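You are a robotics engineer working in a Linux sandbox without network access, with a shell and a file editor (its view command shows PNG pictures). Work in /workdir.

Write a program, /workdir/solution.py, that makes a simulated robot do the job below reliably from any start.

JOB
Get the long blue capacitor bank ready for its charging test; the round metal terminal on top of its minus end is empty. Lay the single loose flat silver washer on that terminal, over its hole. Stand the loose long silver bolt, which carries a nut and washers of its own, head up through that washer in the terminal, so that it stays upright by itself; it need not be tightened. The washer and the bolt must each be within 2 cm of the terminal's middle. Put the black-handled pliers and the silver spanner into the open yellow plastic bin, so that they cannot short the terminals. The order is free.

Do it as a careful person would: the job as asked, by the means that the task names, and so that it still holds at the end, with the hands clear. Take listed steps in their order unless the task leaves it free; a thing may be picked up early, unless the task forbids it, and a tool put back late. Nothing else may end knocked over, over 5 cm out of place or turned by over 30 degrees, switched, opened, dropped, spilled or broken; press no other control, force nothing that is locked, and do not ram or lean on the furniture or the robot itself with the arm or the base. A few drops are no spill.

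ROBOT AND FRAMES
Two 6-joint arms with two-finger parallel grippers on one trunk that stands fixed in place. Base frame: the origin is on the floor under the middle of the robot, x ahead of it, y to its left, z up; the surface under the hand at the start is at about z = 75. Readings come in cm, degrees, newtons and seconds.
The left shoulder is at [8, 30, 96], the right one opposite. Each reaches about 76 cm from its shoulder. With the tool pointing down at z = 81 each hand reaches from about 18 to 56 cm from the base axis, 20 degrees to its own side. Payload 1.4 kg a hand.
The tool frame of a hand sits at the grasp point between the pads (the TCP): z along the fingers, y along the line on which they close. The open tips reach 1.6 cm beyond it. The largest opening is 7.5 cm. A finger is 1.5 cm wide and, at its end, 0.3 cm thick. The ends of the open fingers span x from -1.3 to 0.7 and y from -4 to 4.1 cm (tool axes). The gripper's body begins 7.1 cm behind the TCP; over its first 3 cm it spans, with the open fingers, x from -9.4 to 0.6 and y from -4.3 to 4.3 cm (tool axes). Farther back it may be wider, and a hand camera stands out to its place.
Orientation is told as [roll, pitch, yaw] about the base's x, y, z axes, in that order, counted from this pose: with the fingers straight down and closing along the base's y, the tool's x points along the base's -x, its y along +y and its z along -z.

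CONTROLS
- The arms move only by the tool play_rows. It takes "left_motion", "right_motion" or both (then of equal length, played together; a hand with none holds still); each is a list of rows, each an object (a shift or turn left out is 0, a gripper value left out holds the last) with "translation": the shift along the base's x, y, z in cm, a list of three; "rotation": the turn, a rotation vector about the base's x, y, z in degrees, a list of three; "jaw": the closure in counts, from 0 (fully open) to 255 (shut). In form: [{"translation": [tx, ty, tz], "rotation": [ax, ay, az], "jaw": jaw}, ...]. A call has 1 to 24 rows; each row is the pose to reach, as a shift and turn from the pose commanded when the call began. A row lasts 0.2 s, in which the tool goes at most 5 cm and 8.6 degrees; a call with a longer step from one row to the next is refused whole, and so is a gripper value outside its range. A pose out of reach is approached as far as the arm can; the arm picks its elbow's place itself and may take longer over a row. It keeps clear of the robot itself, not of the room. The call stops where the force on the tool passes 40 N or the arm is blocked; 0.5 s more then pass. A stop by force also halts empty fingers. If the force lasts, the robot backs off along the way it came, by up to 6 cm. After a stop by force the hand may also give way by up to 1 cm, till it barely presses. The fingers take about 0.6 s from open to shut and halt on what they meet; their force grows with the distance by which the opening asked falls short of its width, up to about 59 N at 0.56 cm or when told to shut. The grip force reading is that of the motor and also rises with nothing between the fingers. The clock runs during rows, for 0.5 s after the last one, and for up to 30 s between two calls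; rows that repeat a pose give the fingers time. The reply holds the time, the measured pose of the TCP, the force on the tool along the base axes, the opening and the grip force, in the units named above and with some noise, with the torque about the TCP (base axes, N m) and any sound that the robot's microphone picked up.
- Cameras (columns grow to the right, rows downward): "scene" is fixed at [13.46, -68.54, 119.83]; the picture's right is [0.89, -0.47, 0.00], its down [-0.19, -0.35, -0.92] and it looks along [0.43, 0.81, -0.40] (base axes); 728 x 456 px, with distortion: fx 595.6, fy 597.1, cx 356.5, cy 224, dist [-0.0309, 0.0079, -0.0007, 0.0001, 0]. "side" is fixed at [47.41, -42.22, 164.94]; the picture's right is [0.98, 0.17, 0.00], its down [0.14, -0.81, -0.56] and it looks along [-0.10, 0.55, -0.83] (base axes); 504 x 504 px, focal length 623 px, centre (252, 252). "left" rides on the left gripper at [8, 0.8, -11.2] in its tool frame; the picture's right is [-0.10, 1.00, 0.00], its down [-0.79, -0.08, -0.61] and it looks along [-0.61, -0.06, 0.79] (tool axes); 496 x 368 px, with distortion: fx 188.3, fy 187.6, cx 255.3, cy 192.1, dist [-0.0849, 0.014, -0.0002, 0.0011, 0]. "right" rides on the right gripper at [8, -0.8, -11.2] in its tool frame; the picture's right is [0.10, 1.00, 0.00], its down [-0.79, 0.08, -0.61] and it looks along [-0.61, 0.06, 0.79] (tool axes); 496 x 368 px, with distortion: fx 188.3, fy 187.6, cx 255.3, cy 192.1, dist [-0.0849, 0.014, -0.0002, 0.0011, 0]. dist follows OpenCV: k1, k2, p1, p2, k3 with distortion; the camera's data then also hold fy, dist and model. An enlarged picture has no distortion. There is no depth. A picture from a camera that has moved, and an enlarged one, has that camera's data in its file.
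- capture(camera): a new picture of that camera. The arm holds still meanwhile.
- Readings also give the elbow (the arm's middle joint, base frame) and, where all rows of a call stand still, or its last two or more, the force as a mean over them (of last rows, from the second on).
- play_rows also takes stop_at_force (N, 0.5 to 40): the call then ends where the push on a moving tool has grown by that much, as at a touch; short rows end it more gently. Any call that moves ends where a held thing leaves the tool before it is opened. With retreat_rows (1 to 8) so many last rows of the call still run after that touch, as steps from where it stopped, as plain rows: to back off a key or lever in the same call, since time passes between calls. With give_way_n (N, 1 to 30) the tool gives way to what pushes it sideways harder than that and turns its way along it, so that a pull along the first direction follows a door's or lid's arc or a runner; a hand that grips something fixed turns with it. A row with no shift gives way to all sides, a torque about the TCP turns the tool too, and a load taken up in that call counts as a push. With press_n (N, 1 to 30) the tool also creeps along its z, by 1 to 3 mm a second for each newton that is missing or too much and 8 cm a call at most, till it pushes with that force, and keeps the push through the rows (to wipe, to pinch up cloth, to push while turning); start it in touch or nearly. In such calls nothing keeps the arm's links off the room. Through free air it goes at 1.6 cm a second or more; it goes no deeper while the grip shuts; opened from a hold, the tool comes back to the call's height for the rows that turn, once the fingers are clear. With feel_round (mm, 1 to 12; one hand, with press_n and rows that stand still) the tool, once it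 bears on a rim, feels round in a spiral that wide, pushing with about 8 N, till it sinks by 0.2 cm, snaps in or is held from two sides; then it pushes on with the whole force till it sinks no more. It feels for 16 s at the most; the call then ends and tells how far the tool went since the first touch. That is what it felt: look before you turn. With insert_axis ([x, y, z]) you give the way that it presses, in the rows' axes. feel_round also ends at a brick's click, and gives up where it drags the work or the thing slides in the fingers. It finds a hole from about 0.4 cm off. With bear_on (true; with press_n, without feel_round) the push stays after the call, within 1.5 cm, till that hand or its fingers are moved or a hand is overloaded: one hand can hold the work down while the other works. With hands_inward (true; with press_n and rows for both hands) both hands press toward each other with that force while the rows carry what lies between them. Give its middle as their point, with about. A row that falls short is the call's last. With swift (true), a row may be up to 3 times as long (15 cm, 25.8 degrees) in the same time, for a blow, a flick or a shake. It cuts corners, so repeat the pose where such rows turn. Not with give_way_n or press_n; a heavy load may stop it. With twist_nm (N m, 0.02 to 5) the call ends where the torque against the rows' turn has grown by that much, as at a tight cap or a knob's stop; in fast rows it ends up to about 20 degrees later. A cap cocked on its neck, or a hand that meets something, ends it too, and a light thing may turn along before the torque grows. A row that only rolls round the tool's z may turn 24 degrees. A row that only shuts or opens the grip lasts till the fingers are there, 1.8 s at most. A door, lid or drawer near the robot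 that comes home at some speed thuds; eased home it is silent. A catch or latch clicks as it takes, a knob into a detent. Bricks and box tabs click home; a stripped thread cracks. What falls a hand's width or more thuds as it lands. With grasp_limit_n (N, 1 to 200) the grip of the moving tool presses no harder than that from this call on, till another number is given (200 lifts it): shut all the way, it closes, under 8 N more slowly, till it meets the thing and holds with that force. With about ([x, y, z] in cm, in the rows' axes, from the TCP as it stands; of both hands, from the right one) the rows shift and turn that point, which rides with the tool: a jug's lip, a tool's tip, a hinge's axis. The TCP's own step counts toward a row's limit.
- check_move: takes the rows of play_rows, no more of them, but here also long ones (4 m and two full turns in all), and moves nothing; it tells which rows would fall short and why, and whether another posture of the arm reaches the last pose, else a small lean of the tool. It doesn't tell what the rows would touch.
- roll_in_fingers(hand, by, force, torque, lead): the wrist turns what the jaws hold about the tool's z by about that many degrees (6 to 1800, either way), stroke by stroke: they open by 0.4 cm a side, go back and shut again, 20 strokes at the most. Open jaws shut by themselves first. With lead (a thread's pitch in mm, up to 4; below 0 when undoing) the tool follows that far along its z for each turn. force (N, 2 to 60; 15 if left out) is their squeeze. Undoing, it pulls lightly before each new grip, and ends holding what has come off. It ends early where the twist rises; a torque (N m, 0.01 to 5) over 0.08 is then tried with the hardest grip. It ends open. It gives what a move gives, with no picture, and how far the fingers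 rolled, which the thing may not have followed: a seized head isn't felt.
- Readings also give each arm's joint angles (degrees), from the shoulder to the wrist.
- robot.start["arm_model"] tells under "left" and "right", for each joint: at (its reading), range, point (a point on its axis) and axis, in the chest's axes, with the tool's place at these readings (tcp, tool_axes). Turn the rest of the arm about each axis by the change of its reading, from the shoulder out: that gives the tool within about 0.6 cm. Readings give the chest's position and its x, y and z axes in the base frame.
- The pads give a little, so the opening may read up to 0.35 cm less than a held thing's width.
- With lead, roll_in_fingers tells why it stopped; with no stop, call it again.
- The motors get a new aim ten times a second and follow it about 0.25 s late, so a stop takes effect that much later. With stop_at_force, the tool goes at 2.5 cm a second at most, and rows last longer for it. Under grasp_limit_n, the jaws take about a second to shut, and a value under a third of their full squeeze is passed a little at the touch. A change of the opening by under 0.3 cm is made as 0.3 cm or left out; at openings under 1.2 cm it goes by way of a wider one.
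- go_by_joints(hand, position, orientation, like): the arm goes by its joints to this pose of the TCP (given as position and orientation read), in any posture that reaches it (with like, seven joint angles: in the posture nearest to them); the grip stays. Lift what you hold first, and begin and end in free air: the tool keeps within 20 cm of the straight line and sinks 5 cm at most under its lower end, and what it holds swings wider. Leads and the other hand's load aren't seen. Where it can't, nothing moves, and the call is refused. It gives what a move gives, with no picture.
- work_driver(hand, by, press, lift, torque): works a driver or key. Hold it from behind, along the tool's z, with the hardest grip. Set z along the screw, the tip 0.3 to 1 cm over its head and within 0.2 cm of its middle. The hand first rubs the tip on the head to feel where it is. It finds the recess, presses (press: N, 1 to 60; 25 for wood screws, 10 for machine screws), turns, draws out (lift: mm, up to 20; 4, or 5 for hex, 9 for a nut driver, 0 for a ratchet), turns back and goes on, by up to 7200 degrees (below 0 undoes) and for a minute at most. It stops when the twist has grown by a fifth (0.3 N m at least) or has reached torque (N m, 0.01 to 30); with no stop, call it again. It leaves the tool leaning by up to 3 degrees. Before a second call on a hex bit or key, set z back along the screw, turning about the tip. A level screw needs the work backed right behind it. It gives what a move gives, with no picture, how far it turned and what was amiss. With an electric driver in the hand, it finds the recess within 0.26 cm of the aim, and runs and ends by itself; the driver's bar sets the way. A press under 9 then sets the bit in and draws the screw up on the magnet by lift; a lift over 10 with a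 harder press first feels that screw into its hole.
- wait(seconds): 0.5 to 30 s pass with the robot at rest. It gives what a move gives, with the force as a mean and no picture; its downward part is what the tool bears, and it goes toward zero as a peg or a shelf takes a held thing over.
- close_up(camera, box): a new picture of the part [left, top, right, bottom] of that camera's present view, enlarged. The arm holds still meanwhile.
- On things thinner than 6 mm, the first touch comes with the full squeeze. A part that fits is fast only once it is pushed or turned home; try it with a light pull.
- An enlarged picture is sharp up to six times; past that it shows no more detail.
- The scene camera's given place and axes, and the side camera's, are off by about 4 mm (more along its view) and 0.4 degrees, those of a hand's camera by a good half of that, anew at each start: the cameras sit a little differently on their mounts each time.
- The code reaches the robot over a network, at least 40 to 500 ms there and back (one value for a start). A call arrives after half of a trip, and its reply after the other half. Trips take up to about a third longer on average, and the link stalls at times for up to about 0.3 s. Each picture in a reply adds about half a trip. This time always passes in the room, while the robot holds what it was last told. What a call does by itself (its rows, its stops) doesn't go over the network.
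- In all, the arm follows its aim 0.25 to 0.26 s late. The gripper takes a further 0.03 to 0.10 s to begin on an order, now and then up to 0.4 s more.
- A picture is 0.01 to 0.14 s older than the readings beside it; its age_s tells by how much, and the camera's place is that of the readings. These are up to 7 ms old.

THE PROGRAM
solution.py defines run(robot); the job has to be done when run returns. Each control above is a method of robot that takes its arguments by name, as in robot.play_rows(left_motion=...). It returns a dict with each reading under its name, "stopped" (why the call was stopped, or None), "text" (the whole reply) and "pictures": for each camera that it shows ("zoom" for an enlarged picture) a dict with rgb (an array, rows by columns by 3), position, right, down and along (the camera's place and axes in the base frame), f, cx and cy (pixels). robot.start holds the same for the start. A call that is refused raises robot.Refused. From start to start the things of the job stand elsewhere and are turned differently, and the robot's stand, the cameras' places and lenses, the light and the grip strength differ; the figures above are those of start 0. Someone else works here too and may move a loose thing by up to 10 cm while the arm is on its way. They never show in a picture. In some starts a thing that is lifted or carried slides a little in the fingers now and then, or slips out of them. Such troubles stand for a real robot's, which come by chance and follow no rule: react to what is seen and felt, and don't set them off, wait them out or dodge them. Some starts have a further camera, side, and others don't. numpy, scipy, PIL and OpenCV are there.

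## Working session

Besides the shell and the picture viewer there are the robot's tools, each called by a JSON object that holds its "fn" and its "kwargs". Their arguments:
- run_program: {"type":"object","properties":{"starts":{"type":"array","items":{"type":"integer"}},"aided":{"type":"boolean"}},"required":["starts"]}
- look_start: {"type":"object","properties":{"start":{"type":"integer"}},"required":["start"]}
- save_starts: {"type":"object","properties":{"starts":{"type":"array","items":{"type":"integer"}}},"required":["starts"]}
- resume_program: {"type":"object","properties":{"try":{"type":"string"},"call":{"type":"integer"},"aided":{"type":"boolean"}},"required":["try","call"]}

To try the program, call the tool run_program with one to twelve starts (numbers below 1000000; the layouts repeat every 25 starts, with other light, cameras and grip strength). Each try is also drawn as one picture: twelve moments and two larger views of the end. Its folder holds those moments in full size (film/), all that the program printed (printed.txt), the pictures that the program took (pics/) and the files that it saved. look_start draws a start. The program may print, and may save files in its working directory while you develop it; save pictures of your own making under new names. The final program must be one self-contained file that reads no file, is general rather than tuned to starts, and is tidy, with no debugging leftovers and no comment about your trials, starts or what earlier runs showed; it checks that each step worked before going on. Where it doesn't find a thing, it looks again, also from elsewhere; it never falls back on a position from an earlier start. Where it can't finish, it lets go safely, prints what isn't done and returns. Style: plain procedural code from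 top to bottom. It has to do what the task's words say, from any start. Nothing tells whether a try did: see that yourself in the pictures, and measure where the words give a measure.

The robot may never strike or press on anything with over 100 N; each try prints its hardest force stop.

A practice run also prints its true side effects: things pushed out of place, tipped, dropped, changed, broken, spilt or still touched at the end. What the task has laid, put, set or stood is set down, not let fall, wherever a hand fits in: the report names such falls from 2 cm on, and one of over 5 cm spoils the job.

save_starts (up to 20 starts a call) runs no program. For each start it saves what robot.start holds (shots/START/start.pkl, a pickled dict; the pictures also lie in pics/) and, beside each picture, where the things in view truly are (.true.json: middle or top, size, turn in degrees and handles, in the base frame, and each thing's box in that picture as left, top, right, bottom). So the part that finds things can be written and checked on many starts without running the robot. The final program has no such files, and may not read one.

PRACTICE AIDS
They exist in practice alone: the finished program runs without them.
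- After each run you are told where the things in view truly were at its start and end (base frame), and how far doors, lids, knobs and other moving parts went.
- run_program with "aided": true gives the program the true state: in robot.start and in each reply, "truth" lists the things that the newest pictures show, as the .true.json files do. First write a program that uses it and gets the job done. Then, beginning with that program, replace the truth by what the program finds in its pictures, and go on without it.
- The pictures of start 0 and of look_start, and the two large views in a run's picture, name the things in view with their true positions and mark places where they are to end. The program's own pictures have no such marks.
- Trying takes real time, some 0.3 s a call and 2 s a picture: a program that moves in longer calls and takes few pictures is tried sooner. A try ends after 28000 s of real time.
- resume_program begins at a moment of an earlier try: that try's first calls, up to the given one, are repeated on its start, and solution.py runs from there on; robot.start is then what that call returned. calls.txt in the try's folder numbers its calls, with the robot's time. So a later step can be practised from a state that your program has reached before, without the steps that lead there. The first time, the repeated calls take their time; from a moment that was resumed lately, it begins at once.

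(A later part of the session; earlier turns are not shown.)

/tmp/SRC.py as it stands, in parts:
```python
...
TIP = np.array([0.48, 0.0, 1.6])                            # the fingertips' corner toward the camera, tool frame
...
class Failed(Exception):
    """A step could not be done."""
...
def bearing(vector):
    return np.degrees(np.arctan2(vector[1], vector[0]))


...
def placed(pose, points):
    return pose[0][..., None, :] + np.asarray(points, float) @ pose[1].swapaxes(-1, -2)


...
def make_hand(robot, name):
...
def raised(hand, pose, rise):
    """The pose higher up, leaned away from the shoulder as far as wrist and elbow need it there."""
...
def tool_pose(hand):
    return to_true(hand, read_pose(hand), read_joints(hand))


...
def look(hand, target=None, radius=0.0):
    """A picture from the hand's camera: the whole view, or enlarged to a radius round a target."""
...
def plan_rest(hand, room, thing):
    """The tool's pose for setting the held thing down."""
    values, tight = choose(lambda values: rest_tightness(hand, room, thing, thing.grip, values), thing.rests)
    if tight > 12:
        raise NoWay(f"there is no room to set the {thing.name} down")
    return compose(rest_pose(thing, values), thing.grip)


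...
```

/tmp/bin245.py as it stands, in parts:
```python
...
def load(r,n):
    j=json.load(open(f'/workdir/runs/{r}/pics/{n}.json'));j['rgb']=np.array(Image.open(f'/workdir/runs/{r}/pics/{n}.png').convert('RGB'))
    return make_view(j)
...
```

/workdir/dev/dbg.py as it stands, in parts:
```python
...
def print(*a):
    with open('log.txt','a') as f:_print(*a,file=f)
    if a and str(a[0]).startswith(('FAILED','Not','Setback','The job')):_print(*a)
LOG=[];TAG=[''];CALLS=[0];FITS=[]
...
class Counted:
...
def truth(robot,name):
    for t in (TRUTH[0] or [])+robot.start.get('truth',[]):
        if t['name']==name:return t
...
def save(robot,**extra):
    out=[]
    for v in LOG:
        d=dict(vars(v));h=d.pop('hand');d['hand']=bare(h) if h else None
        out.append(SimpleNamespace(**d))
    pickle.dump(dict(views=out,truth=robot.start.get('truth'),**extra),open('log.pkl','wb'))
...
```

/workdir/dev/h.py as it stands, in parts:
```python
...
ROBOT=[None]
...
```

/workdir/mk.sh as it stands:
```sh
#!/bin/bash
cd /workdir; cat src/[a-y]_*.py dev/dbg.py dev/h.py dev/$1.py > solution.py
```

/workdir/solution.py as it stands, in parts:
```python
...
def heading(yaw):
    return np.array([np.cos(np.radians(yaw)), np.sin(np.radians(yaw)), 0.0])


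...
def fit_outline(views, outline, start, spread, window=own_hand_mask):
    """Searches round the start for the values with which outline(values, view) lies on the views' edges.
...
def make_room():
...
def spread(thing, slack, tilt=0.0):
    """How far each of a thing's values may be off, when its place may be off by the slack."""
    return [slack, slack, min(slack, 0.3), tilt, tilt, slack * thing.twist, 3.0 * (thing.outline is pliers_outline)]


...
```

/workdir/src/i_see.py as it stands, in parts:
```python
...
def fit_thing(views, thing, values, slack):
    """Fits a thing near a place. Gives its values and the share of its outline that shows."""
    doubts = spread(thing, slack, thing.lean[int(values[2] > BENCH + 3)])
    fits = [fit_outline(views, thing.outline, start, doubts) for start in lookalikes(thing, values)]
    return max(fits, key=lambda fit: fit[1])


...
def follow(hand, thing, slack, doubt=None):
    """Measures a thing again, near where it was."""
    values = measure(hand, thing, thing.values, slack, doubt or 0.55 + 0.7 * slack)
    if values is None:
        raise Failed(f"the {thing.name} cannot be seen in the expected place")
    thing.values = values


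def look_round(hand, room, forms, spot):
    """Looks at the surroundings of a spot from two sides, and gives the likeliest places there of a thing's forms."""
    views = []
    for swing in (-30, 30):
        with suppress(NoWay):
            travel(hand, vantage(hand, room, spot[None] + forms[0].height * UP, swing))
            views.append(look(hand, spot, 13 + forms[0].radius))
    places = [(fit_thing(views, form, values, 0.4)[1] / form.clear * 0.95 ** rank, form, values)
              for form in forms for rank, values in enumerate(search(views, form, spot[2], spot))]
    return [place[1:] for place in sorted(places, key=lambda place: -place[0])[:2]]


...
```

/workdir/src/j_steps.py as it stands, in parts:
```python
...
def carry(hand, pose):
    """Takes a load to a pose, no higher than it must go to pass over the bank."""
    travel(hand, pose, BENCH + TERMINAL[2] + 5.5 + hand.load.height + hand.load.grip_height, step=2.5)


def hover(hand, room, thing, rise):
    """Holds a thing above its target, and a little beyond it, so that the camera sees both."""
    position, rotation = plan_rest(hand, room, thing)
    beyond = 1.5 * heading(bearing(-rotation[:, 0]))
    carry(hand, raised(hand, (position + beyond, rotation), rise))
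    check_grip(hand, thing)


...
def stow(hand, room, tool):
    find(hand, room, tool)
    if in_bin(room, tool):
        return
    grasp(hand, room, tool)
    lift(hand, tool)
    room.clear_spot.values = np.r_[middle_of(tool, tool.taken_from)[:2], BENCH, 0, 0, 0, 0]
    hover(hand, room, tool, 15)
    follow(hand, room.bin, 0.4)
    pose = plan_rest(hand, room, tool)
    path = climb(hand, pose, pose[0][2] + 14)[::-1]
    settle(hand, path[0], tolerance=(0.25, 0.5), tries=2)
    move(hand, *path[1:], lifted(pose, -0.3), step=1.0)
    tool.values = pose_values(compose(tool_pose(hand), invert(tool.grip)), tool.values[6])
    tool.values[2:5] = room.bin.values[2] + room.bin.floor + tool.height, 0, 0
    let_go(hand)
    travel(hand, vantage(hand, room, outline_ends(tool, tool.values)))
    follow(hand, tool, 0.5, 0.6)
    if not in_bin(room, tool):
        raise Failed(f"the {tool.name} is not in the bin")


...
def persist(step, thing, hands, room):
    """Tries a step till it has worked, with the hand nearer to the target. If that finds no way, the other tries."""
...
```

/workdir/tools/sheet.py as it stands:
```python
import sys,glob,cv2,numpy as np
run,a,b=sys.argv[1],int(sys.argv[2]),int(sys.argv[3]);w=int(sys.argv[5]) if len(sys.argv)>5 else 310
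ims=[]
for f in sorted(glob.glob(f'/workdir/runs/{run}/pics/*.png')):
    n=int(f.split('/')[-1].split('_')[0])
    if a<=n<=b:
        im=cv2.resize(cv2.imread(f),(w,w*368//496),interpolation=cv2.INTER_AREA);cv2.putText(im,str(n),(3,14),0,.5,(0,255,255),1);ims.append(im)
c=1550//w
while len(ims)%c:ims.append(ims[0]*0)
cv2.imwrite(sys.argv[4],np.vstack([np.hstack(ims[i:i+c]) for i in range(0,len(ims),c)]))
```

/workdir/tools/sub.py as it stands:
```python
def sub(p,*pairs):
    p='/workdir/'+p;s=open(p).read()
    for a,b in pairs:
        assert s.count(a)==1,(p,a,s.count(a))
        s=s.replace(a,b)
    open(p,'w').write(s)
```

View /tmp/f245.png

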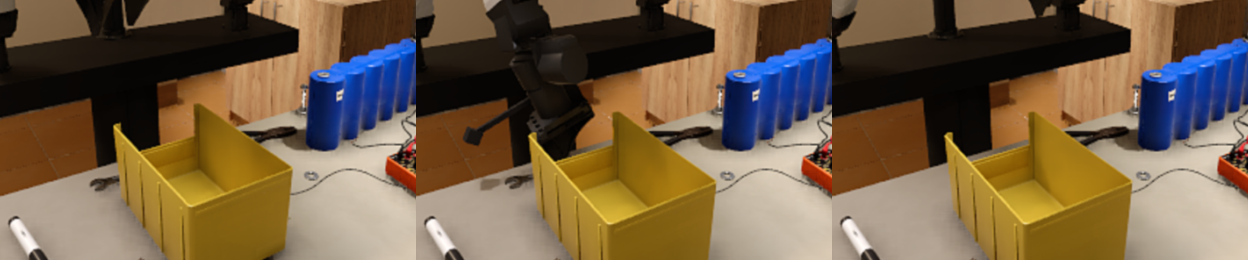

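```bash
cd /workdir && for r in 037_start20 054_start120; do echo == $r; grep -E "^bank| bin |plan|spanner" runs/$r/log.txt | head -14 | cut -c1-200; done; sed -n 88,96p runs/074_start245/calls.txt; cat runs/074_start245/pics/106_zoom.json runs/074_start245/pics/111_zoom.json
```

```text
== 037_start20
bank [ 49.13  34.91  75.     0.     0.   276.     0.  ] bin [ 57.91 -12.08  74.55   0.     0.   179.47   0.  ]
  88 spanner ok   0.49 [ 41.9  -13.41  75.37   0.     0.   266.22   0.  ] d [ 0.07  0.09 -0.03  2.22] w 7.5 tip [ 38.19 -15.53  99.43] [42.2, -13.7, 75.4] -93.0 1
  plan [   0.2 -197.3   22.1   -3.8   -3.3    0.5    1.9    0.    -5.3   -0.4    3.6] 1.2
  92 spanner ok   0.51 [ 41.92 -13.64  75.73   0.     0.   266.82   0.  ] d [ 0.02 -0.23  0.36  0.6 ] w 3.24 tip [ 41.95 -13.4   80.92] [42.2, -13.7, 75.4] -93.0 1
  96 spanner ok   0.47 [ 42.01 -13.65  75.66   0.     0.   266.48   0.  ] d [ 0.09 -0.01 -0.07 -0.34] w 3.24 tip [ 41.96 -13.84  77.66] [42.2, -13.7, 75.4] -93.0 1
  99 spanner ok   0.49 [ 42.05 -13.7   75.66   0.     0.   266.25   0.  ] d [ 0.04 -0.05  0.   -0.23] w 3.24 tip [ 41.89 -13.88  75.68] [42.2, -13.7, 75.4] -93.0 1
  108 spanner held 0.51 0.51 [ 41.65 -13.73  75.59  -0.01   0.   -97.07   0.  ] w 1.24 in [-0.01 -0.09  1.19] [41.8, -13.7, 75.4] 1
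  112 spanner held 0.43 0.43 [ 41.83 -13.69  77.95  -0.02   0.03 -97.8    0.  ] w 1.24 in [ 0.09 -0.18  1.39] [41.8, -13.7, 77.9] 1
  plan [ 0.5  1.8  0.  -8.  -0.2  5. ] 0.3
  117 spanner held 0.48 0.49 [ 59.07 -13.56  90.3   -0.08   0.1  177.56   0.  ] w 1.24 in [-0.29 -0.05  1.66] [58.5, -13.3, 90.7] 6
  119 bin ok   0.48 [ 57.97 -12.36  74.86   0.     0.   179.16   0.  ] d [ 0.06 -0.28  0.31 -0.32] w 1.24 tip [ 58.37 -13.52  90.02] [58.0, -12.0, 81.2] -90.0 0
  plan [ 0.6  1.7  0.  -7.7 -0.6  5.8] 0.4
  128 spanner ok   0.47 [ 57.   -13.45  75.2    0.     0.   177.54   0.  ] d [-0.2   0.46 -0.36  0.3 ] w 2.84 tip [ 50.89 -18.06  98.78] [56.9, -13.7, 75.8] 179.0 1
checkpoint spanner call 130
== 054_start120
bank [ 49.14  34.94  75.     0.     0.   276.     0.  ] bin [ 57.93 -12.11  74.61   0.     0.   179.55   0.  ]
  90 spanner ok   0.48 [ 41.96 -13.39  75.35   0.     0.   266.14   0.  ] d [ 0.13  0.11 -0.05  2.14] w 7.5 tip [ 38.13 -15.64  99.46] [42.2, -13.7, 75.4] -93.0 1
  plan [   0.1 -169.8   22.9   -3.9   -3.4    0.7    2.1    0.    -5.1   -0.4    5.2] 1.2
  94 spanner ok   0.47 [ 42.02 -13.6   75.69   0.     0.   266.86   0.  ] d [ 0.06 -0.21  0.34  0.72] w 3.24 tip [ 42.09 -13.36  81.01] [42.2, -13.7, 75.4] -93.0 1
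  97 spanner ok   0.46 [ 42.14 -13.61  75.62   0.     0.   266.45   0.  ] d [ 0.12 -0.01 -0.06 -0.41] w 3.24 tip [ 42.03 -13.68  77.63] [42.2, -13.7, 75.4] -93.0 1
  100 spanner ok   0.47 [ 42.17 -13.64  75.57   0.     0.   266.44   0.  ] d [ 0.02 -0.03 -0.05 -0.02] w 3.24 tip [ 42.09 -13.66  75.7 ] [42.2, -13.7, 75.4] -93.0 1
  109 spanner held 0.49 0.49 [ 41.79 -13.67  75.51  -0.03   0.   -97.77   0.  ] w 1.26 in [ 0.07 -0.11  1.18] [41.8, -13.7, 75.4] 1
  113 spanner held 0.44 0.43 [ 41.98 -13.6   77.98  -0.03   0.03 -97.89   0.  ] w 1.26 in [ 0.15 -0.14  1.42] [41.9, -13.7, 78.0] 1
  plan [ 0.6  1.9  0.  -9.5  0.2  6. ] 0.4
  118 spanner held 0.52 0.51 [ 58.94 -13.84  90.85  -0.08   0.13 177.06   0.  ] w 1.26 in [-0.13 -0.06  1.53] [58.5, -13.5, 91.1] 7
  120 bin ok   0.47 [ 57.91 -12.36  74.82   0.     0.   179.41   0.  ] d [-0.02 -0.25  0.21 -0.15] w 1.26 tip [ 58.43 -13.81  90.51] [58.0, -12.0, 81.2] -90.0 0
  plan [ 0.6  1.6  0.  -7.3 -0.2  6.6] 0.3
  129 spanner ok   0.50 [ 57.07 -13.34  75.08   0.     0.   177.49   0.  ] d [ 0.02  0.56 -0.44 -0.02] w 2.85 tip [ 48.99 -16.19  98.87] [56.8, -13.4, 75.8] 179.0 1
checkpoint spanner call 131
88 99.7 s play_rows
89 100.8 s wait
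90 100.8 s close_up
91 120.7 s play_rows
92 125.0 s play_rows
93 126.1 s wait
94 126.2 s close_up
95 127.9 s play_rows
96 128.9 s wait
{"position": [29.84, -20.38, 110.68], "right": [-0.5081, 0.8613, 0.0066], "down": [0.5831, 0.3385, 0.7385], "along": [0.6338, 0.379, -0.6742], "f": 584.9, "cx": 241.3, "cy": 478.3, "age_s": 0.043}{"position": [40.65, -25.23, 89.73], "right": [-0.9914, 0.0526, -0.1193], "down": [-0.079, 0.4851, 0.8708], "along": [0.1037, 0.8729, -0.4768], "f": 282.6, "cx": 230.0, "cy": 305.0, "age_s": 0.047}
```

```bash
cd /workdir && grep -H "expected place" runs/*/printed.txt | cut -c1-120 | sort | uniq | head -30; cat > /tmp/moved.py <<'EOF'
import pickle,glob,numpy as np
for f in sorted(glob.glob('/workdir/runs/0[3-7]*/log.pkl')):
    try:d=pickle.load(open(f,'rb'))
    except Exception as e:continue
    if not d.get('truth'):continue
    t0={t['name']:np.array(t['centre']) for t in d['truth']};out={}
    for v in d['views']:
        for t in v.truth or []:
            n=t['name']
            if n in('parts bin','supercapacitor bank','pliers','spanner','washer','minus terminal bolt') and n in t0 and n not in out:
                s=np.array(t['centre'])-t0[n]
                if np.hypot(*s[:2])>1.0 or abs(s[2])>.5: out[n]=(v.call,s.round(1).tolist())
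    m={k:x for k,x in out.items() if abs(x[1][2])<0.3}
    if m:print(f.split('/')[-2],m)
EOF
python /tmp/moved.py
```

```text
runs/036_start18/printed.txt:Setback with the spanner: the spanner cannot be seen in the expected place.
runs/037_start23/printed.txt:Setback with the spanner: the spanner cannot be seen in the expected place.
runs/049_start103/printed.txt:Setback with the washer: the washer cannot be seen in the expected place.
runs/056_start216/printed.txt:Setback with the spanner: the spanner cannot be seen in the expected place.
runs/073_start226/printed.txt:Setback with the spanner: the spanner cannot be seen in the expected place.
runs/074_start246/printed.txt:Setback with the spanner: the spanner cannot be seen in the expected place.
034_start2 {'spanner': (108, [-1.0, 0.1, 0.0])}
050_start106 {'washer': (337, [0.8, -0.6, 0.0])}
```

```bash
cd /workdir && cat > /tmp/binlook.py <<'EOF'
import sys,pickle,glob,json,time
sys.path.insert(0,'/workdir')
from solution import *
np.set_printoptions(precision=1,suppress=True,linewidth=200)
runs=['036_start14','036_start15','036_start16','036_start9','037_start19','037_start20','037_start22','037_start24','046_start25','046_start26','046_start28','046_start32','049_start103','049_start106','049_start107','054_start108','054_start117','072_start215']
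room=make_room()
for r in runs:
    d=pickle.load(open(f'/workdir/runs/{r}/log.pkl','rb'))
    for v in d['views']:
        if v.tag!='bin' or not v.fits: continue
        x0,q0=v.fits[0][1:3];out=[]
        for s in (-6,-3,0,3,6):
            x,q=fit_outline([v],bin_outline,x0+np.r_[s*heading(x0[5]),0,0,0,0],spread(room.bin,0.4))
            out.append('%5.1f %.2f'%((x-x0)[:3]@heading(x0[5]),q))
        print(r,v.call,'w %.1f'%v.opening,*out,sep=' | ',flush=True)
EOF
python /tmp/binlook.py
```

```text
036_start14 | 121 | w 1.2 |  -6.1 0.27 |  -2.2 0.35 |   0.0 0.51 |   2.5 0.49 |   5.7 0.43
036_start14 | 166 | w 2.9 |  -5.9 0.24 |  -3.4 0.35 |  -0.0 0.44 |   2.2 0.36 |   5.1 0.33
036_start15 | 118 | w 1.3 |  -5.6 0.21 |  -2.7 0.27 |   0.1 0.43 |   2.2 0.43 |   4.8 0.40
036_start15 | 165 | w 2.8 |  -6.4 0.23 |  -3.4 0.33 |  -0.0 0.43 |   2.2 0.35 |   4.9 0.34
036_start16 | 120 | w 1.2 |  -4.5 0.33 |  -2.5 0.35 |  -0.0 0.58 |   2.3 0.55 |   5.5 0.50
036_start16 | 166 | w 2.9 |  -6.0 0.25 |  -2.9 0.37 |  -0.0 0.49 |   2.5 0.43 |   5.2 0.40
036_start9 | 153 | w 1.3 |  -5.1 0.30 |  -2.1 0.42 |  -0.1 0.52 |   2.3 0.50 |   6.1 0.43
036_start9 | 197 | w 2.6 |  -5.1 0.24 |  -3.9 0.36 |   0.0 0.45 |   2.6 0.46 |   5.1 0.37
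037_start19 | 121 | w 1.2 |  -6.8 0.29 |  -2.0 0.28 |   0.0 0.44 |   2.1 0.43 |   5.8 0.41
037_start19 | 168 | w 2.9 |  -5.6 0.24 |  -2.7 0.35 |   0.0 0.44 |   1.9 0.38 |   4.8 0.35
037_start20 | 119 | w 1.2 |  -5.7 0.23 |  -2.5 0.40 |   0.0 0.48 |   2.2 0.45 |   5.1 0.38
037_start20 | 166 | w 2.8 |  -5.4 0.19 |  -3.1 0.28 |  -0.0 0.42 |   1.9 0.36 |   5.7 0.32
037_start22 | 119 | w 1.2 |  -4.6 0.28 |  -1.5 0.34 |   0.0 0.48 |   2.7 0.44 |   4.6 0.40
037_start22 | 163 | w 2.8 |  -5.3 0.24 |  -3.4 0.31 |  -0.0 0.45 |   1.7 0.40 |   4.6 0.34
037_start24 | 122 | w 1.2 |  -4.4 0.34 |  -1.6 0.38 |  -0.0 0.57 |   2.0 0.52 |   5.8 0.45
037_start24 | 169 | w 2.9 |  -5.4 0.26 |  -2.6 0.36 |   0.0 0.45 |   2.1 0.39 |   4.9 0.38
049_start103 | 119 | w 1.2 |  -4.6 0.26 |  -2.6 0.39 |  -0.1 0.47 |   2.0 0.44 |   5.1 0.37
049_start103 | 167 | w 2.8 |  -5.2 0.25 |  -3.5 0.33 |  -0.0 0.43 |   2.2 0.37 |   5.3 0.33
049_start106 | 120 | w 1.3 |  -4.7 0.41 |  -3.1 0.46 |   0.0 0.47 |   2.5 0.42 |   5.7 0.34
049_start106 | 163 | w 2.6 |  -4.8 0.34 |  -2.1 0.33 |   0.0 0.44 |   3.7 0.39 |   5.1 0.31
049_start107 | 130 | w 1.2 |  -5.5 0.26 |  -1.9 0.41 |  -0.1 0.44 |   2.1 0.42 |   5.9 0.38
049_start107 | 176 | w 2.8 |  -5.0 0.29 |  -3.0 0.34 |   0.3 0.39 |   2.4 0.36 |   5.2 0.34
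054_start108 | 121 | w 1.2 |  -6.5 0.46 |  -1.7 0.51 |  -0.0 0.53 |   2.9 0.40 |   4.8 0.37
054_start108 | 167 | w 2.4 |  -5.2 0.39 |  -2.8 0.37 |   0.0 0.42 |   3.5 0.36 |   5.4 0.35
054_start117 | 120 | w 1.3 |  -5.9 0.38 |  -2.1 0.41 |  -0.0 0.43 |   2.3 0.31 |   5.5 0.29
054_start117 | 167 | w 2.7 |  -5.3 0.37 |  -1.8 0.38 |  -0.0 0.45 |   3.7 0.43 |   5.9 0.36
072_start215 | 121 | w 1.2 |  -5.6 0.21 |  -2.9 0.32 |   0.0 0.45 |   2.0 0.41 |   4.9 0.38
072_start215 | 169 | w 2.8 |  -5.3 0.24 |  -3.2 0.32 |  -0.0 0.44 |   2.9 0.39 |   4.5 0.31
```

```bash
cd /workdir && cat > /tmp/ed2.py <<'EOF'
exec(open('/workdir/tools/sub.py').read())
sub('src/j_steps.py',
 ('''def hover(hand, room, thing, rise):
    """Holds a thing above its target, and a little beyond it, so that the camera sees both."""
    position, rotation = plan_rest(hand, room, thing)
    beyond = 1.5 * heading(bearing(-rotation[:, 0]))
    carry(hand, raised(hand, (position + beyond, rotation), rise))
''','''def hover(hand, room, thing, rise, beyond=1.5):
    """Holds a thing above its target, and by so much beyond it, so that the camera sees both."""
    position, rotation = plan_rest(hand, room, thing)
    carry(hand, raised(hand, (position + beyond * heading(bearing(-rotation[:, 0])), rotation), rise))
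'''),
 ('''    hover(hand, room, tool, 15)
    follow(hand, room.bin, 0.4)
''','''    hover(hand, room, tool, 20, -11)
    follow_bin(hand, room.bin)
    hover(hand, room, tool, 15)
    follow(hand, room.bin, 0.4)
'''))
sub('src/i_see.py',
 ('''def look_round(hand, room, forms, spot):''','''def follow_bin(hand, box):
    """Measures the bin again. Slid along its length it keeps most of its outline, so such places are tried too."""
    view = look(hand)
    places = [box.values + np.r_[shift * heading(box.values[5]), 0, 0, 0, 0] for shift in range(-9, 10, 3)]
    values, share = max((fit_thing([view], box, place, 0.8) for place in places), key=lambda fit: fit[1])
    if share < box.clear:
        raise Failed("the bin cannot be seen in the expected place")
    box.values = values


def look_round(hand, room, forms, spot):'''))
EOF
python /tmp/ed2.py && cat > dev/b1.py <<'EOF'
_fb=follow_bin
def follow_bin(hand,box):
    TAG[0]='front';v0=box.values.copy()
    try:_fb(hand,box)
    finally:
        TAG[0]='';t=truth(ROBOT[0],'parts bin')
        print(' ',CALLS[0],'FRONT',' | '.join('%.1f %.2f'%((f[1]-v0)[:3]@heading(v0[5]),f[2]) for f in LOG[-1].fits),box.values[[0,1,2,5]],t and t['centre'],'tip',placed(tool_pose(hand),[TIP])[0])
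def go(robot):
    hands, room = [make_hand(robot, name) for name in ("left", "right")], make_room()
    for tool in (room.spanner, room.pliers):persist(stow, tool, hands, room)
def run(robot):
    robot=Counted(robot);ROBOT[0]=robot
    try:go(robot)
    finally:save(robot)
EOF
./mk.sh b1
```

```text
(no output)
```

{"fn": "run_program", "kwargs": {"starts": [245,231,226], "aided": true}}

```text
start 245: the program ran to its end; ended at 311 s after 191 calls; force stops 0; side effects: none; picture: runs/075_start245/film.png
truly, at the start (base frame, cm): washer middle [58.0, 10.0, 75.1], turned -90.0 degrees; supercapacitor bank middle [48.5, 34.9, 82.1], turned -82.0 degrees; minus terminal bolt middle [39.0, 25.0, 78.4], turned -90.0 degrees; pliers middle [43.8, 10.1, 75.6], turned 81.0 degrees; parts bin middle [58.0, -12.0, 81.2], turned -90.0 degrees; spanner middle [42.2, -13.7, 75.4], turned -93.0 degrees; minus terminal nut middle [39.0, 25.0, 76.5], turned to 90.0 degrees (shut 0.0, open 12470.0); minus terminal washer middle [39.0, 25.0, 75.8], slid to -0.02 (shut 0.0, open 4.3); marker pen middle [52.0, -34.0, 75.9], turned 7.0 degrees; pen middle [50.0, -41.0, 75.5], turned -6.0 degrees; plus terminal washer middle [46.3, 50.6, 89.4], slid to -0.0 (shut 0.0, open 2.7); plus spring washer middle [46.3, 50.6, 89.6], slid to 0.03 (shut 0.0, open 2.8); plus terminal nut middle [46.3, 50.6, 90.0], turned to 90.0 degrees (shut 0.0, open 7862.0); plus terminal bolt middle [46.3, 50.6, 91.1], turned -82.0 degrees; adapter minus wire middle [58.0, 36.6, 75.2]; pliers handle middle [41.7, 10.3, 75.6], turned to 5.0 degrees (shut 0.0, open 34.0)
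truly, at the end (base frame, cm): washer middle [58.0, 10.0, 75.1], turned -90.0 degrees; supercapacitor bank middle [48.5, 34.9, 82.1], turned -82.0 degrees; minus terminal bolt middle [39.0, 25.0, 78.4], turned -90.0 degrees; pliers middle [57.7, -12.2, 76.4], turned 1.0 degrees; parts bin middle [58.0, -11.8, 81.2], turned -90.0 degrees; spanner middle [56.7, -13.7, 75.8], turned 179.0 degrees; plus terminal bolt middle [46.3, 50.6, 91.1], turned -82.0 degrees; minus terminal nut middle [39.0, 25.0, 76.5], turned to 90.0 degrees (shut 0.0, open 12470.0); plus terminal nut middle [46.3, 50.6, 90.0], turned to 90.0 degrees (shut 0.0, open 7862.0); minus terminal washer middle [39.0, 25.0, 75.8], slid to -0.02 (shut 0.0, open 4.3); plus terminal washer middle [46.3, 50.6, 89.4], slid to -0.0 (shut 0.0, open 2.7); pen middle [50.0, -41.0, 75.5], turned -6.0 degrees; marker pen middle [52.0, -34.0, 75.9], turned 7.0 degrees; adapter minus wire middle [58.0, 36.6, 75.2]; adapter plus wire middle [56.4, 44.0, 75.4]; notebook middle [52.0, -53.0, 75.6], turned -96.0 degrees
truly, parts that move: minus terminal nut turns from 0 (shut) to 12470 (open) degrees: 90 at the start, 90 to 90 on the way, 90 at the end; minus terminal washer slides from 0 (shut) to 43 (open) mm: -0.2 at the start, -0.2 to -0.2 on the way, -0.2 at the end; plus terminal washer slides from 0 (shut) to 27 (open) mm: -0 at the start, -0 to -0 on the way, -0 at the end; plus spring washer slides from 0 (shut) to 28 (open) mm: 0.3 at the start, 0.3 to 0.3 on the way, 0.3 at the end; plus terminal nut turns from 0 (shut) to 7862 (open) degrees: 90 at the start, 90 to 90 on the way, 90 at the end; pliers handle turns from 0 (shut) to 34 (open) degrees: 5 at the start, -0 to 5 on the way, -0 at the end; black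 alligator clip lever turns from 0 (shut) to 38 (open) degrees: -0 at the start, -0 to -0 on the way, -0 at the end; minus spring washer slides from 0 (shut) to 44 (open) mm: 0.3 at the start, 0.3 to 0.3 on the way, 0.3 at the end

start 231: the program ran to its end; ended at 310 s after 186 calls; force stops 0; side effects: none; picture: runs/075_start231/film.png
truly, at the start (base frame, cm): washer middle [48.0, 0.0, 75.1], turned -90.0 degrees; supercapacitor bank middle [38.5, 24.9, 82.1], turned -82.0 degrees; minus terminal bolt middle [29.0, 15.0, 78.4], turned -90.0 degrees; pliers middle [33.8, 0.1, 75.6], turned 81.0 degrees; parts bin middle [51.8, -19.4, 81.2], turned 81.0 degrees; spanner middle [30.0, -29.9, 75.4], turned -75.0 degrees; plus terminal washer middle [36.3, 40.6, 89.4], slid to -0.0 (shut 0.0, open 2.7); plus terminal nut middle [36.3, 40.6, 90.0], turned to 90.0 degrees (shut 0.0, open 7862.0); plus terminal bolt middle [36.3, 40.6, 91.1], turned -82.0 degrees; glass fuse middle [52.0, -33.5, 75.3], turned -65.0 degrees; marker pen middle [42.0, -44.0, 75.9], turned 7.0 degrees; minus terminal nut middle [29.0, 15.0, 76.5], turned to 90.0 degrees (shut 0.0, open 12470.0); minus terminal washer middle [29.0, 15.0, 75.8], slid to -0.02 (shut 0.0, open 4.3); adapter plus wire middle [46.4, 34.0, 75.4]; ceramic fuse middle [56.0, -34.7, 75.3], turned -105.0 degrees; adapter minus wire middle [48.0, 26.6, 75.2]
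truly, at the end (base frame, cm): washer middle [48.0, 0.0, 75.1], turned -90.0 degrees; supercapacitor bank middle [38.5, 24.9, 82.1], turned -82.0 degrees; minus terminal bolt middle [29.0, 15.0, 78.4], turned -90.0 degrees; pliers middle [51.8, -21.2, 76.3], turned -7.0 degrees; parts bin middle [51.8, -19.4, 81.2], turned 81.0 degrees; spanner middle [52.8, -17.7, 75.8], turned -19.0 degrees; plus terminal bolt middle [36.3, 40.6, 91.1], turned -82.0 degrees; plus terminal nut middle [36.3, 40.6, 90.0], turned to 90.0 degrees (shut 0.0, open 7862.0); plus terminal washer middle [36.3, 40.6, 89.4], slid to -0.0 (shut 0.0, open 2.7); minus terminal nut middle [29.0, 15.0, 76.5], turned to 90.0 degrees (shut 0.0, open 12470.0); minus terminal washer middle [29.0, 15.0, 75.8], slid to -0.02 (shut 0.0, open 4.3); marker pen middle [42.0, -44.0, 75.9], turned 7.0 degrees; adapter plus wire middle [46.4, 34.0, 75.4]; adapter plus wire middle [45.5, 42.3, 75.5]; red tape flag middle [46.9, 39.6, 75.2], turned -90.0 degrees; taped splice middle [42.4, 47.3, 75.5], turned -90.0 degrees
truly, parts that move: plus terminal washer slides from 0 (shut) to 27 (open) mm: -0 at the start, -0 to -0 on the way, -0 at the end; plus terminal nut turns from 0 (shut) to 7862 (open) degrees: 90 at the start, 90 to 90 on the way, 90 at the end; minus terminal nut turns from 0 (shut) to 12470 (open) degrees: 90 at the start, 90 to 90 on the way, 90 at the end; minus terminal washer slides from 0 (shut) to 43 (open) mm: -0.2 at the start, -0.2 to -0.2 on the way, -0.2 at the end; black alligator clip lever turns from 0 (shut) to 38 (open) degrees: -0 at the start, -0 to -0 on the way, -0 at the end; pliers handle turns from 0 (shut) to 34 (open) degrees: 5 at the start, -0 to 5 on the way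, 0 at the end; plus spring washer slides from 0 (shut) to 28 (open) mm: 0.3 at the start, 0.3 to 0.3 on the way, 0.3 at the end; multimeter range dial turns from 0 (shut) to 180 (open) degrees: 54 at the start, 54 to 54 on the way, 54 at the end

start 226: the program ran to its end; ended at 505 s after 291 calls; force stops 0; side effects: none; picture: runs/075_start226/film.png
truly, at the start (base frame, cm): washer middle [48.0, 5.0, 75.1], turned -90.0 degrees; supercapacitor bank middle [38.5, 29.9, 82.1], turned -82.0 degrees; minus terminal bolt middle [29.0, 20.0, 78.4], turned -90.0 degrees; pliers middle [33.8, 5.1, 75.6], turned 81.0 degrees; parts bin middle [48.0, -17.0, 81.2], turned -90.0 degrees; spanner middle [28.6, -18.1, 75.4], turned 84.0 degrees; marker pen middle [42.0, -39.0, 75.9], turned 7.0 degrees; minus terminal nut middle [29.0, 20.0, 76.5], turned to 90.0 degrees (shut 0.0, open 12470.0); minus terminal washer middle [29.0, 20.0, 75.8], slid to -0.02 (shut 0.0, open 4.3); plus terminal washer middle [36.3, 45.6, 89.4], slid to -0.0 (shut 0.0, open 2.7); plus spring washer middle [36.3, 45.6, 89.6], slid to 0.03 (shut 0.0, open 2.8); plus terminal nut middle [36.3, 45.6, 90.0], turned to 90.0 degrees (shut 0.0, open 7862.0); plus terminal bolt middle [36.3, 45.6, 91.1], turned -82.0 degrees; glass fuse middle [52.0, -28.5, 75.3], turned -65.0 degrees; pen middle [40.0, -46.0, 75.5], turned -6.0 degrees; ceramic fuse middle [56.0, -29.7, 75.3], turned -105.0 degrees
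truly, at the end (base frame, cm): washer middle [48.0, 5.0, 75.1], turned -90.0 degrees; supercapacitor bank middle [38.5, 29.9, 82.1], turned -82.0 degrees; minus terminal bolt middle [29.0, 20.0, 78.4], turned -90.0 degrees; pliers middle [47.9, -17.0, 76.3], turned 0.0 degrees; parts bin middle [48.0, -17.0, 81.2], turned -90.0 degrees; spanner middle [46.6, -19.7, 75.8], turned 179.0 degrees; plus terminal bolt middle [36.3, 45.6, 91.1], turned -82.0 degrees; plus terminal nut middle [36.3, 45.6, 90.0], turned to 90.0 degrees (shut 0.0, open 7862.0); plus terminal washer middle [36.3, 45.6, 89.4], slid to -0.0 (shut 0.0, open 2.7); minus terminal nut middle [29.0, 20.0, 76.5], turned to 90.0 degrees (shut 0.0, open 12470.0); minus terminal washer middle [29.0, 20.0, 75.8], slid to -0.02 (shut 0.0, open 4.3); marker pen middle [42.0, -39.0, 75.9], turned 7.0 degrees; pen middle [40.0, -46.0, 75.5], turned -6.0 degrees; adapter plus wire middle [46.4, 39.0, 75.4]; adapter minus wire middle [48.0, 31.6, 75.2]; red clip lead middle [50.1, 39.0, 75.8]
truly, parts that move: minus terminal nut turns from 0 (shut) to 12470 (open) degrees: 90 at the start, 90 to 90 on the way, 90 at the end; minus terminal washer slides from 0 (shut) to 43 (open) mm: -0.2 at the start, -0.2 to -0.2 on the way, -0.2 at the end; plus terminal washer slides from 0 (shut) to 27 (open) mm: -0 at the start, -0 to -0 on the way, -0 at the end; plus spring washer slides from 0 (shut) to 28 (open) mm: 0.3 at the start, 0.3 to 0.3 on the way, 0.3 at the end; plus terminal nut turns from 0 (shut) to 7862 (open) degrees: 90 at the start, 90 to 90 on the way, 90 at the end; pliers handle turns from 0 (shut) to 34 (open) degrees: 5 at the start, -0 to 5 on the way, 0.2 at the end; black alligator clip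 lever turns from 0 (shut) to 38 (open) degrees: -0 at the start, -0 to -0 on the way, -0 at the end; multimeter range dial turns from 0 (shut) to 180 (open) degrees: 54 at the start, 54 to 54 on the way, 54 at the end
Setback with the spanner: the spanner cannot be seen in the expected place.
```

```bash
cd /workdir && for r in runs/075_*; do echo == $r; grep -E "FRONT| bin |Setback|plan|MISS" $r/log.txt | cut -c1-230; done
```

```text
== runs/075_start226
  plan [ -0.2 -70.8   8.1  -0.7  -0.1   0.5   2.    0.  179.8  -0.1  -8.5] 0.4
  94 spanner MISS 0.16 [ 26.74 -18.37  75.49   0.     0.    90.29   1.  ] d [-2.02 -0.29  0.    6.03] w 3.21 tip [ 28.91 -18.05  80.76] [33.2, -23.6, 75.4] 86.0 1
Setback with the spanner: the spanner cannot be seen in the expected place.
  190 spanner MISS 0.19 [ 26.7  -18.45  75.32   0.     0.    89.3    1.  ] d [-2.06 -0.38 -0.17  5.04] w 7.5 tip [ 26.38 -19.27  99.51] [33.2, -23.6, 75.4] 86.0 1
  plan [ -1.6 191.8   0.9  -0.1  -6.3   1.6   2.4   0.    1.8  -3.    5.8] 3.0
  plan [ 1.3  2.2  0.1  0.1 -2.5  3.6] 1.2
  224 FRONT -6.0 0.23 | -2.5 0.30 | -0.5 0.37 | -0.4 0.37 | 1.5 0.35 | 4.6 0.24 | 9.7 0.23 [ 48.23 -17.12  74.81 180.13] [48.0, -17.0, 81.2] tip [ 36.85 -19.39  96.01]
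  plan [ 1.3  2.5  0.   3.4 -2.5  7.2] 1.1
  230 bin ok   0.53 [ 47.87 -17.33  74.87   0.     0.   180.07   0.  ] d [-0.36 -0.21  0.05 -0.06] w 1.22 tip [ 49.98 -19.44  91.77] [48.0, -17.0, 81.2] -90.0 0
  plan [ 1.3  2.1  0.   3.7 -2.8  6. ] 1.2
  plan [ -1.6  85.5  36.5   0.6  -3.    1.   -0.6   0.1 182.2   0.5   0.7] 0.5
  plan [   0.9   -0.5    0.1 -165.1   -0.2    1.2] 0.3
  273 FRONT -6.0 0.15 | -3.7 0.21 | -0.1 0.31 | -0.1 0.31 | -0.1 0.31 | 3.6 0.25 | 6.3 0.23 [ 48.   -17.39  74.78 180.2 ] [48.0, -17.0, 81.3] tip [ 36.9  -16.86  94.33]
  plan [  1.   -0.2   0.  184.3   0.3   2. ] 0.3
  279 bin ok   0.43 [ 48.29 -17.23  74.76   0.     0.   179.09   0.  ] d [ 0.29  0.17 -0.03 -1.11] w 2.86 tip [ 49.16 -17.28  89.73] [48.0, -17.0, 81.3] -90.0 0
  plan [  0.9  -0.3   0.  184.    0.6   1.9] 0.3
== runs/075_start231
  plan [  0.4  34.1   3.2   0.7   1.2   0.7   2.1   0.  -30.8   0.4   7.8] 0.7
  plan [  0.6   1.9   0.1 -38.2  -1.9   9.2] 0.8
  120 FRONT -7.3 0.21 | -2.5 0.32 | -0.2 0.38 | -0.2 0.38 | -0.2 0.38 | 3.5 0.25 | 7.8 0.21 [ 51.6  -18.99  74.95 352.32] [51.8, -19.4, 81.2] tip [ 42.55 -14.09  95.47]
  plan [  0.7   2.    0.  -36.6  -1.3  12. ] 0.8
  126 bin ok   0.46 [ 51.74 -19.36  74.88   0.     0.   350.95   0.  ] d [ 0.13 -0.38 -0.07 -1.37] w 1.29 tip [ 54.29 -17.71  90.57] [51.8, -19.4, 81.2] 81.0 0
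  plan [  0.7   2.    0.  -36.9  -1.6  12.3] 0.8
  plan [-1.6 65.3  8.1 -6.8 14.   0.2 -0.7  0.3 -9.7  1.3  3.5] 1.8
  plan [ 0.4 -1.   0.3  4.1 -2.4  4.1] 1.1
  170 FRONT -8.3 0.26 | -4.8 0.25 | -0.0 0.36 | -0.1 0.36 | -0.0 0.36 | 3.5 0.26 | 8.0 0.17 [ 51.68 -19.42  74.97 351.06] [51.8, -19.4, 81.3] tip [ 42.71 -19.47  94.8 ]
  plan [ 0.6 -0.9  0.3 11.6 -2.6  4.5] 0.9
  176 bin ok   0.40 [ 51.55 -19.28  74.82   0.     0.   351.02   0.  ] d [-0.13  0.13 -0.15 -0.05] w 2.54 tip [ 55.22 -20.74  90.84] [51.8, -19.4, 81.3] 81.0 0
  plan [ 0.4 -1.   0.3  9.2 -2.5  3.2] 0.9
== runs/075_start245
  plan [  0.3 -99.8  21.4  -3.9  -3.    0.6   1.9   0.   -1.2  -0.7   4.6] 1.2
  plan [ 0.6  1.9  0.  -5.4 -0.2  6. ] 0.4
  119 FRONT -5.1 0.26 | -2.7 0.29 | -1.1 0.34 | 0.2 0.36 | 0.2 0.36 | 2.8 0.33 | 5.8 0.21 [ 57.83 -12.09  74.95 179.47] [58.0, -12.0, 81.2] tip [ 45.94 -14.    95.01]
  plan [ 0.6  1.6  0.  -6.  -0.2  4.5] 0.4
  125 bin ok   0.46 [ 57.98 -12.34  74.91   0.     0.   179.23   0.  ] d [ 0.15 -0.25 -0.05 -0.25] w 1.25 tip [ 57.92 -13.53  90.62] [58.0, -12.0, 81.2] -90.0 0
  plan [ 0.6  1.7  0.  -7.9 -0.7  7.4] 0.4
  plan [  -1.6  -74.4   34.4    0.9   -2.5    1.1   -0.7    0.  -178.9    0.7    1.2] 0.5
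  plan [  0.9  -0.5   0.1 190.6   0.8   1.4] 0.3
  173 FRONT -8.0 0.15 | -4.7 0.23 | -0.1 0.35 | -0.1 0.35 | 2.0 0.33 | 3.2 0.32 | 7.2 0.26 [ 58.05 -12.12  74.97 179.06] [58.0, -11.8, 81.3] tip [ 46.72 -11.68  93.85]
  plan [   1.    -0.4    0.1 -172.7    0.7    1.3] 0.3
  179 bin ok   0.45 [ 58.29 -12.19  74.86   0.     0.   178.52   0.  ] d [ 0.24 -0.06 -0.11 -0.54] w 2.87 tip [ 59.33 -11.71  89.82] [58.0, -11.8, 81.3] -90.0 0
  plan [  1.   -0.4   0.1 186.8   0.6   1.4] 0.3
```

```bash
cd /workdir && python tools/sheet.py 074_start245 106 129 /tmp/a.png 310 && python tools/sheet.py 075_start245 106 131 /tmp/b.png 310 && python - <<'EOF'
import cv2,numpy as np
a,b=cv2.imread('/tmp/a.png'),cv2.imread('/tmp/b.png');cv2.imwrite('/tmp/c.png',np.vstack([a,b]))
EOF
ls runs/075_start245/pics | grep json | sed -n 31,40p; for r in 074 075; do for f in $(ls runs/${r}_start245/pics/1[0-2]*.json); do echo $f $(cut -c1-170 $f); done; done; sed -n 86,110p runs/075_start245/calls.txt | tr '\n' ';'
```

```text
099_zoom.json
106_zoom.json
111_zoom.json
115_zoom.json
118_zoom.json
129_zoom.json
133_zoom.json
138_zoom.json
140_right.json
145_zoom.json
runs/074_start245/pics/106_zoom.json {"position": [29.84, -20.38, 110.68], "right": [-0.5081, 0.8613, 0.0066], "down": [0.5831, 0.3385, 0.7385], "along": [0.6338, 0.379, -0.6742], "f": 584.9, "cx": 241.3, "c
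runs/074_start245/pics/111_zoom.json {"position": [40.65, -25.23, 89.73], "right": [-0.9914, 0.0526, -0.1193], "down": [-0.079, 0.4851, 0.8708], "along": [0.1037, 0.8729, -0.4768], "f": 282.6, "cx": 230.0, "
runs/074_start245/pics/115_zoom.json {"position": [40.62, -25.45, 86.42], "right": [-0.9932, 0.0411, -0.1089], "down": [-0.0759, 0.481, 0.8734], "along": [0.0882, 0.8757, -0.4746], "f": 251.5, "cx": 243.3, "
runs/074_start245/pics/118_zoom.json {"position": [40.55, -25.43, 84.32], "right": [-0.9935, 0.047, -0.1044], "down": [-0.0689, 0.4833, 0.8728], "along": [0.0914, 0.8742, -0.4768], "f": 235.7, "cx": 249.7, "
runs/074_start245/pics/129_zoom.json {"position": [40.39, -25.45, 83.79], "right": [-0.9946, 0.0431, -0.0942], "down": [-0.062, 0.4816, 0.8741], "along": [0.083, 0.8753, -0.4764], "f": 192.5, "cx": 255.8, "c
runs/075_start245/pics/106_zoom.json {"position": [29.81, -20.35, 110.64], "right": [-0.5069, 0.862, 0.0051], "down": [0.5828, 0.3384, 0.7388], "along": [0.6351, 0.3774, -0.674], "f": 584.9, "cx": 241.3, "cy
runs/075_start245/pics/111_zoom.json {"position": [40.75, -25.15, 89.98], "right": [-0.9919, 0.041, -0.1203], "down": [-0.084, 0.5001, 0.8619], "along": [0.0955, 0.865, -0.4926], "f": 284.9, "cx": 229.9, "cy
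runs/075_start245/pics/115_zoom.json {"position": [40.61, -25.45, 86.63], "right": [-0.9941, 0.0337, -0.1036], "down": [-0.0729, 0.5014, 0.8621], "along": [0.081, 0.8646, -0.496], "f": 254.6, "cx": 247.3, "c
runs/075_start245/pics/118_zoom.json {"position": [40.72, -25.35, 84.57], "right": [-0.9936, 0.0443, -0.1043], "down": [-0.0683, 0.5011, 0.8627], "along": [0.0905, 0.8642, -0.4948], "f": 235.9, "cx": 246.7,
runs/075_start245/pics/129_zoom.json {"position": [40.38, -25.48, 84.06], "right": [-0.9952, 0.0435, -0.0872], "down": [-0.0536, 0.5027, 0.8628], "along": [0.0813, 0.8634, -0.498], "f": 193.8, "cx": 256.5, "
86 92.3 s play_rows;87 93.7 s play_rows;88 99.3 s play_rows;89 100.4 s wait;90 100.4 s close_up;91 118.1 s play_rows;92 122.5 s play_rows;93 123.5 s wait;94 123.6 s close_up;95 125.3 s play_rows;96 126.3 s wait;97 126.4 s close_up;98 127.9 s play_rows;99 129.0 s wait;100 129.0 s close_up;101 130.3 s play_rows;102 132.1 s play_rows;103 134.1 s play_rows;104 135.8 s play_rows;105 137.6 s play_rows;106 138.9 s play_rows;107 140.0 s wait;108 141.1 s wait;109 141.1 s close_up;110 144.1 s play_rows;
```

View /tmp/c.png

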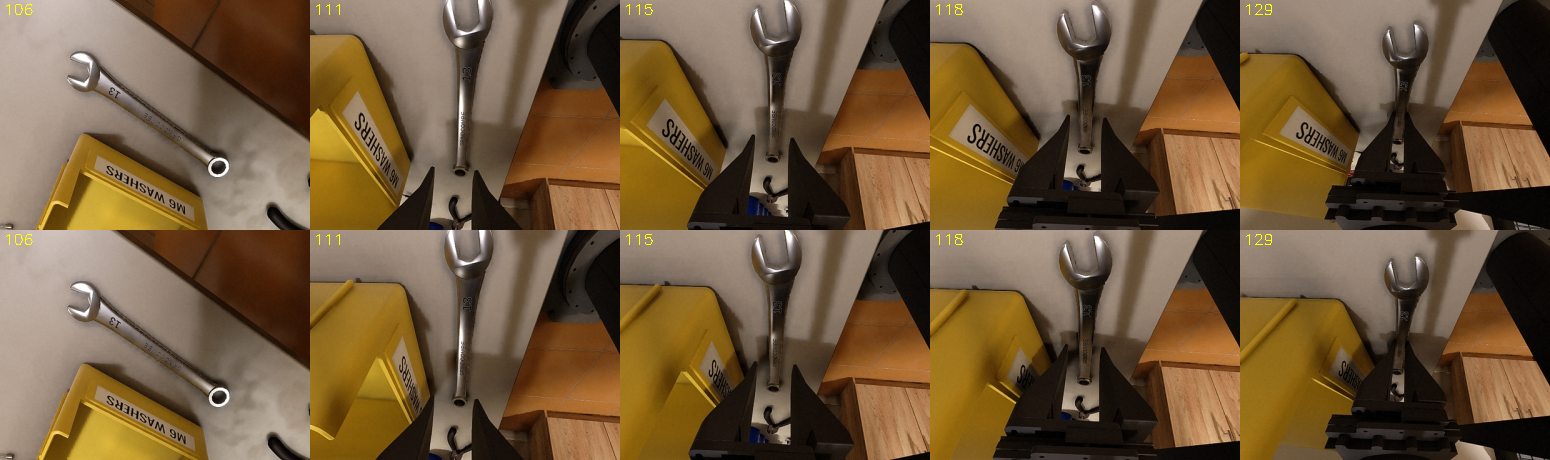

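```bash
cd /workdir && cat > /tmp/front.py <<'EOF'
import sys,pickle,glob
sys.path.insert(0,'/workdir')
from final_v3 import *
ims=[]
for r in sorted(glob.glob('/workdir/runs/075_*')):
    d=pickle.load(open(f'{r}/log.pkl','rb'))
    for v in d['views']:
        if v.tag=='front':
            f=max(v.fits,key=lambda f:f[2]);im=v.rgb.copy()
            for p in f[3]:cv2.circle(im,tuple(np.int32(p.round())),1,(255,0,0),-1)
            ims.append(im)
cv2.imwrite('/tmp/front.png',np.vstack([np.hstack(ims[0::2]),np.hstack(ims[1::2])])[...,::-1])
EOF
python /tmp/front.py
```

```text
(no output)
```

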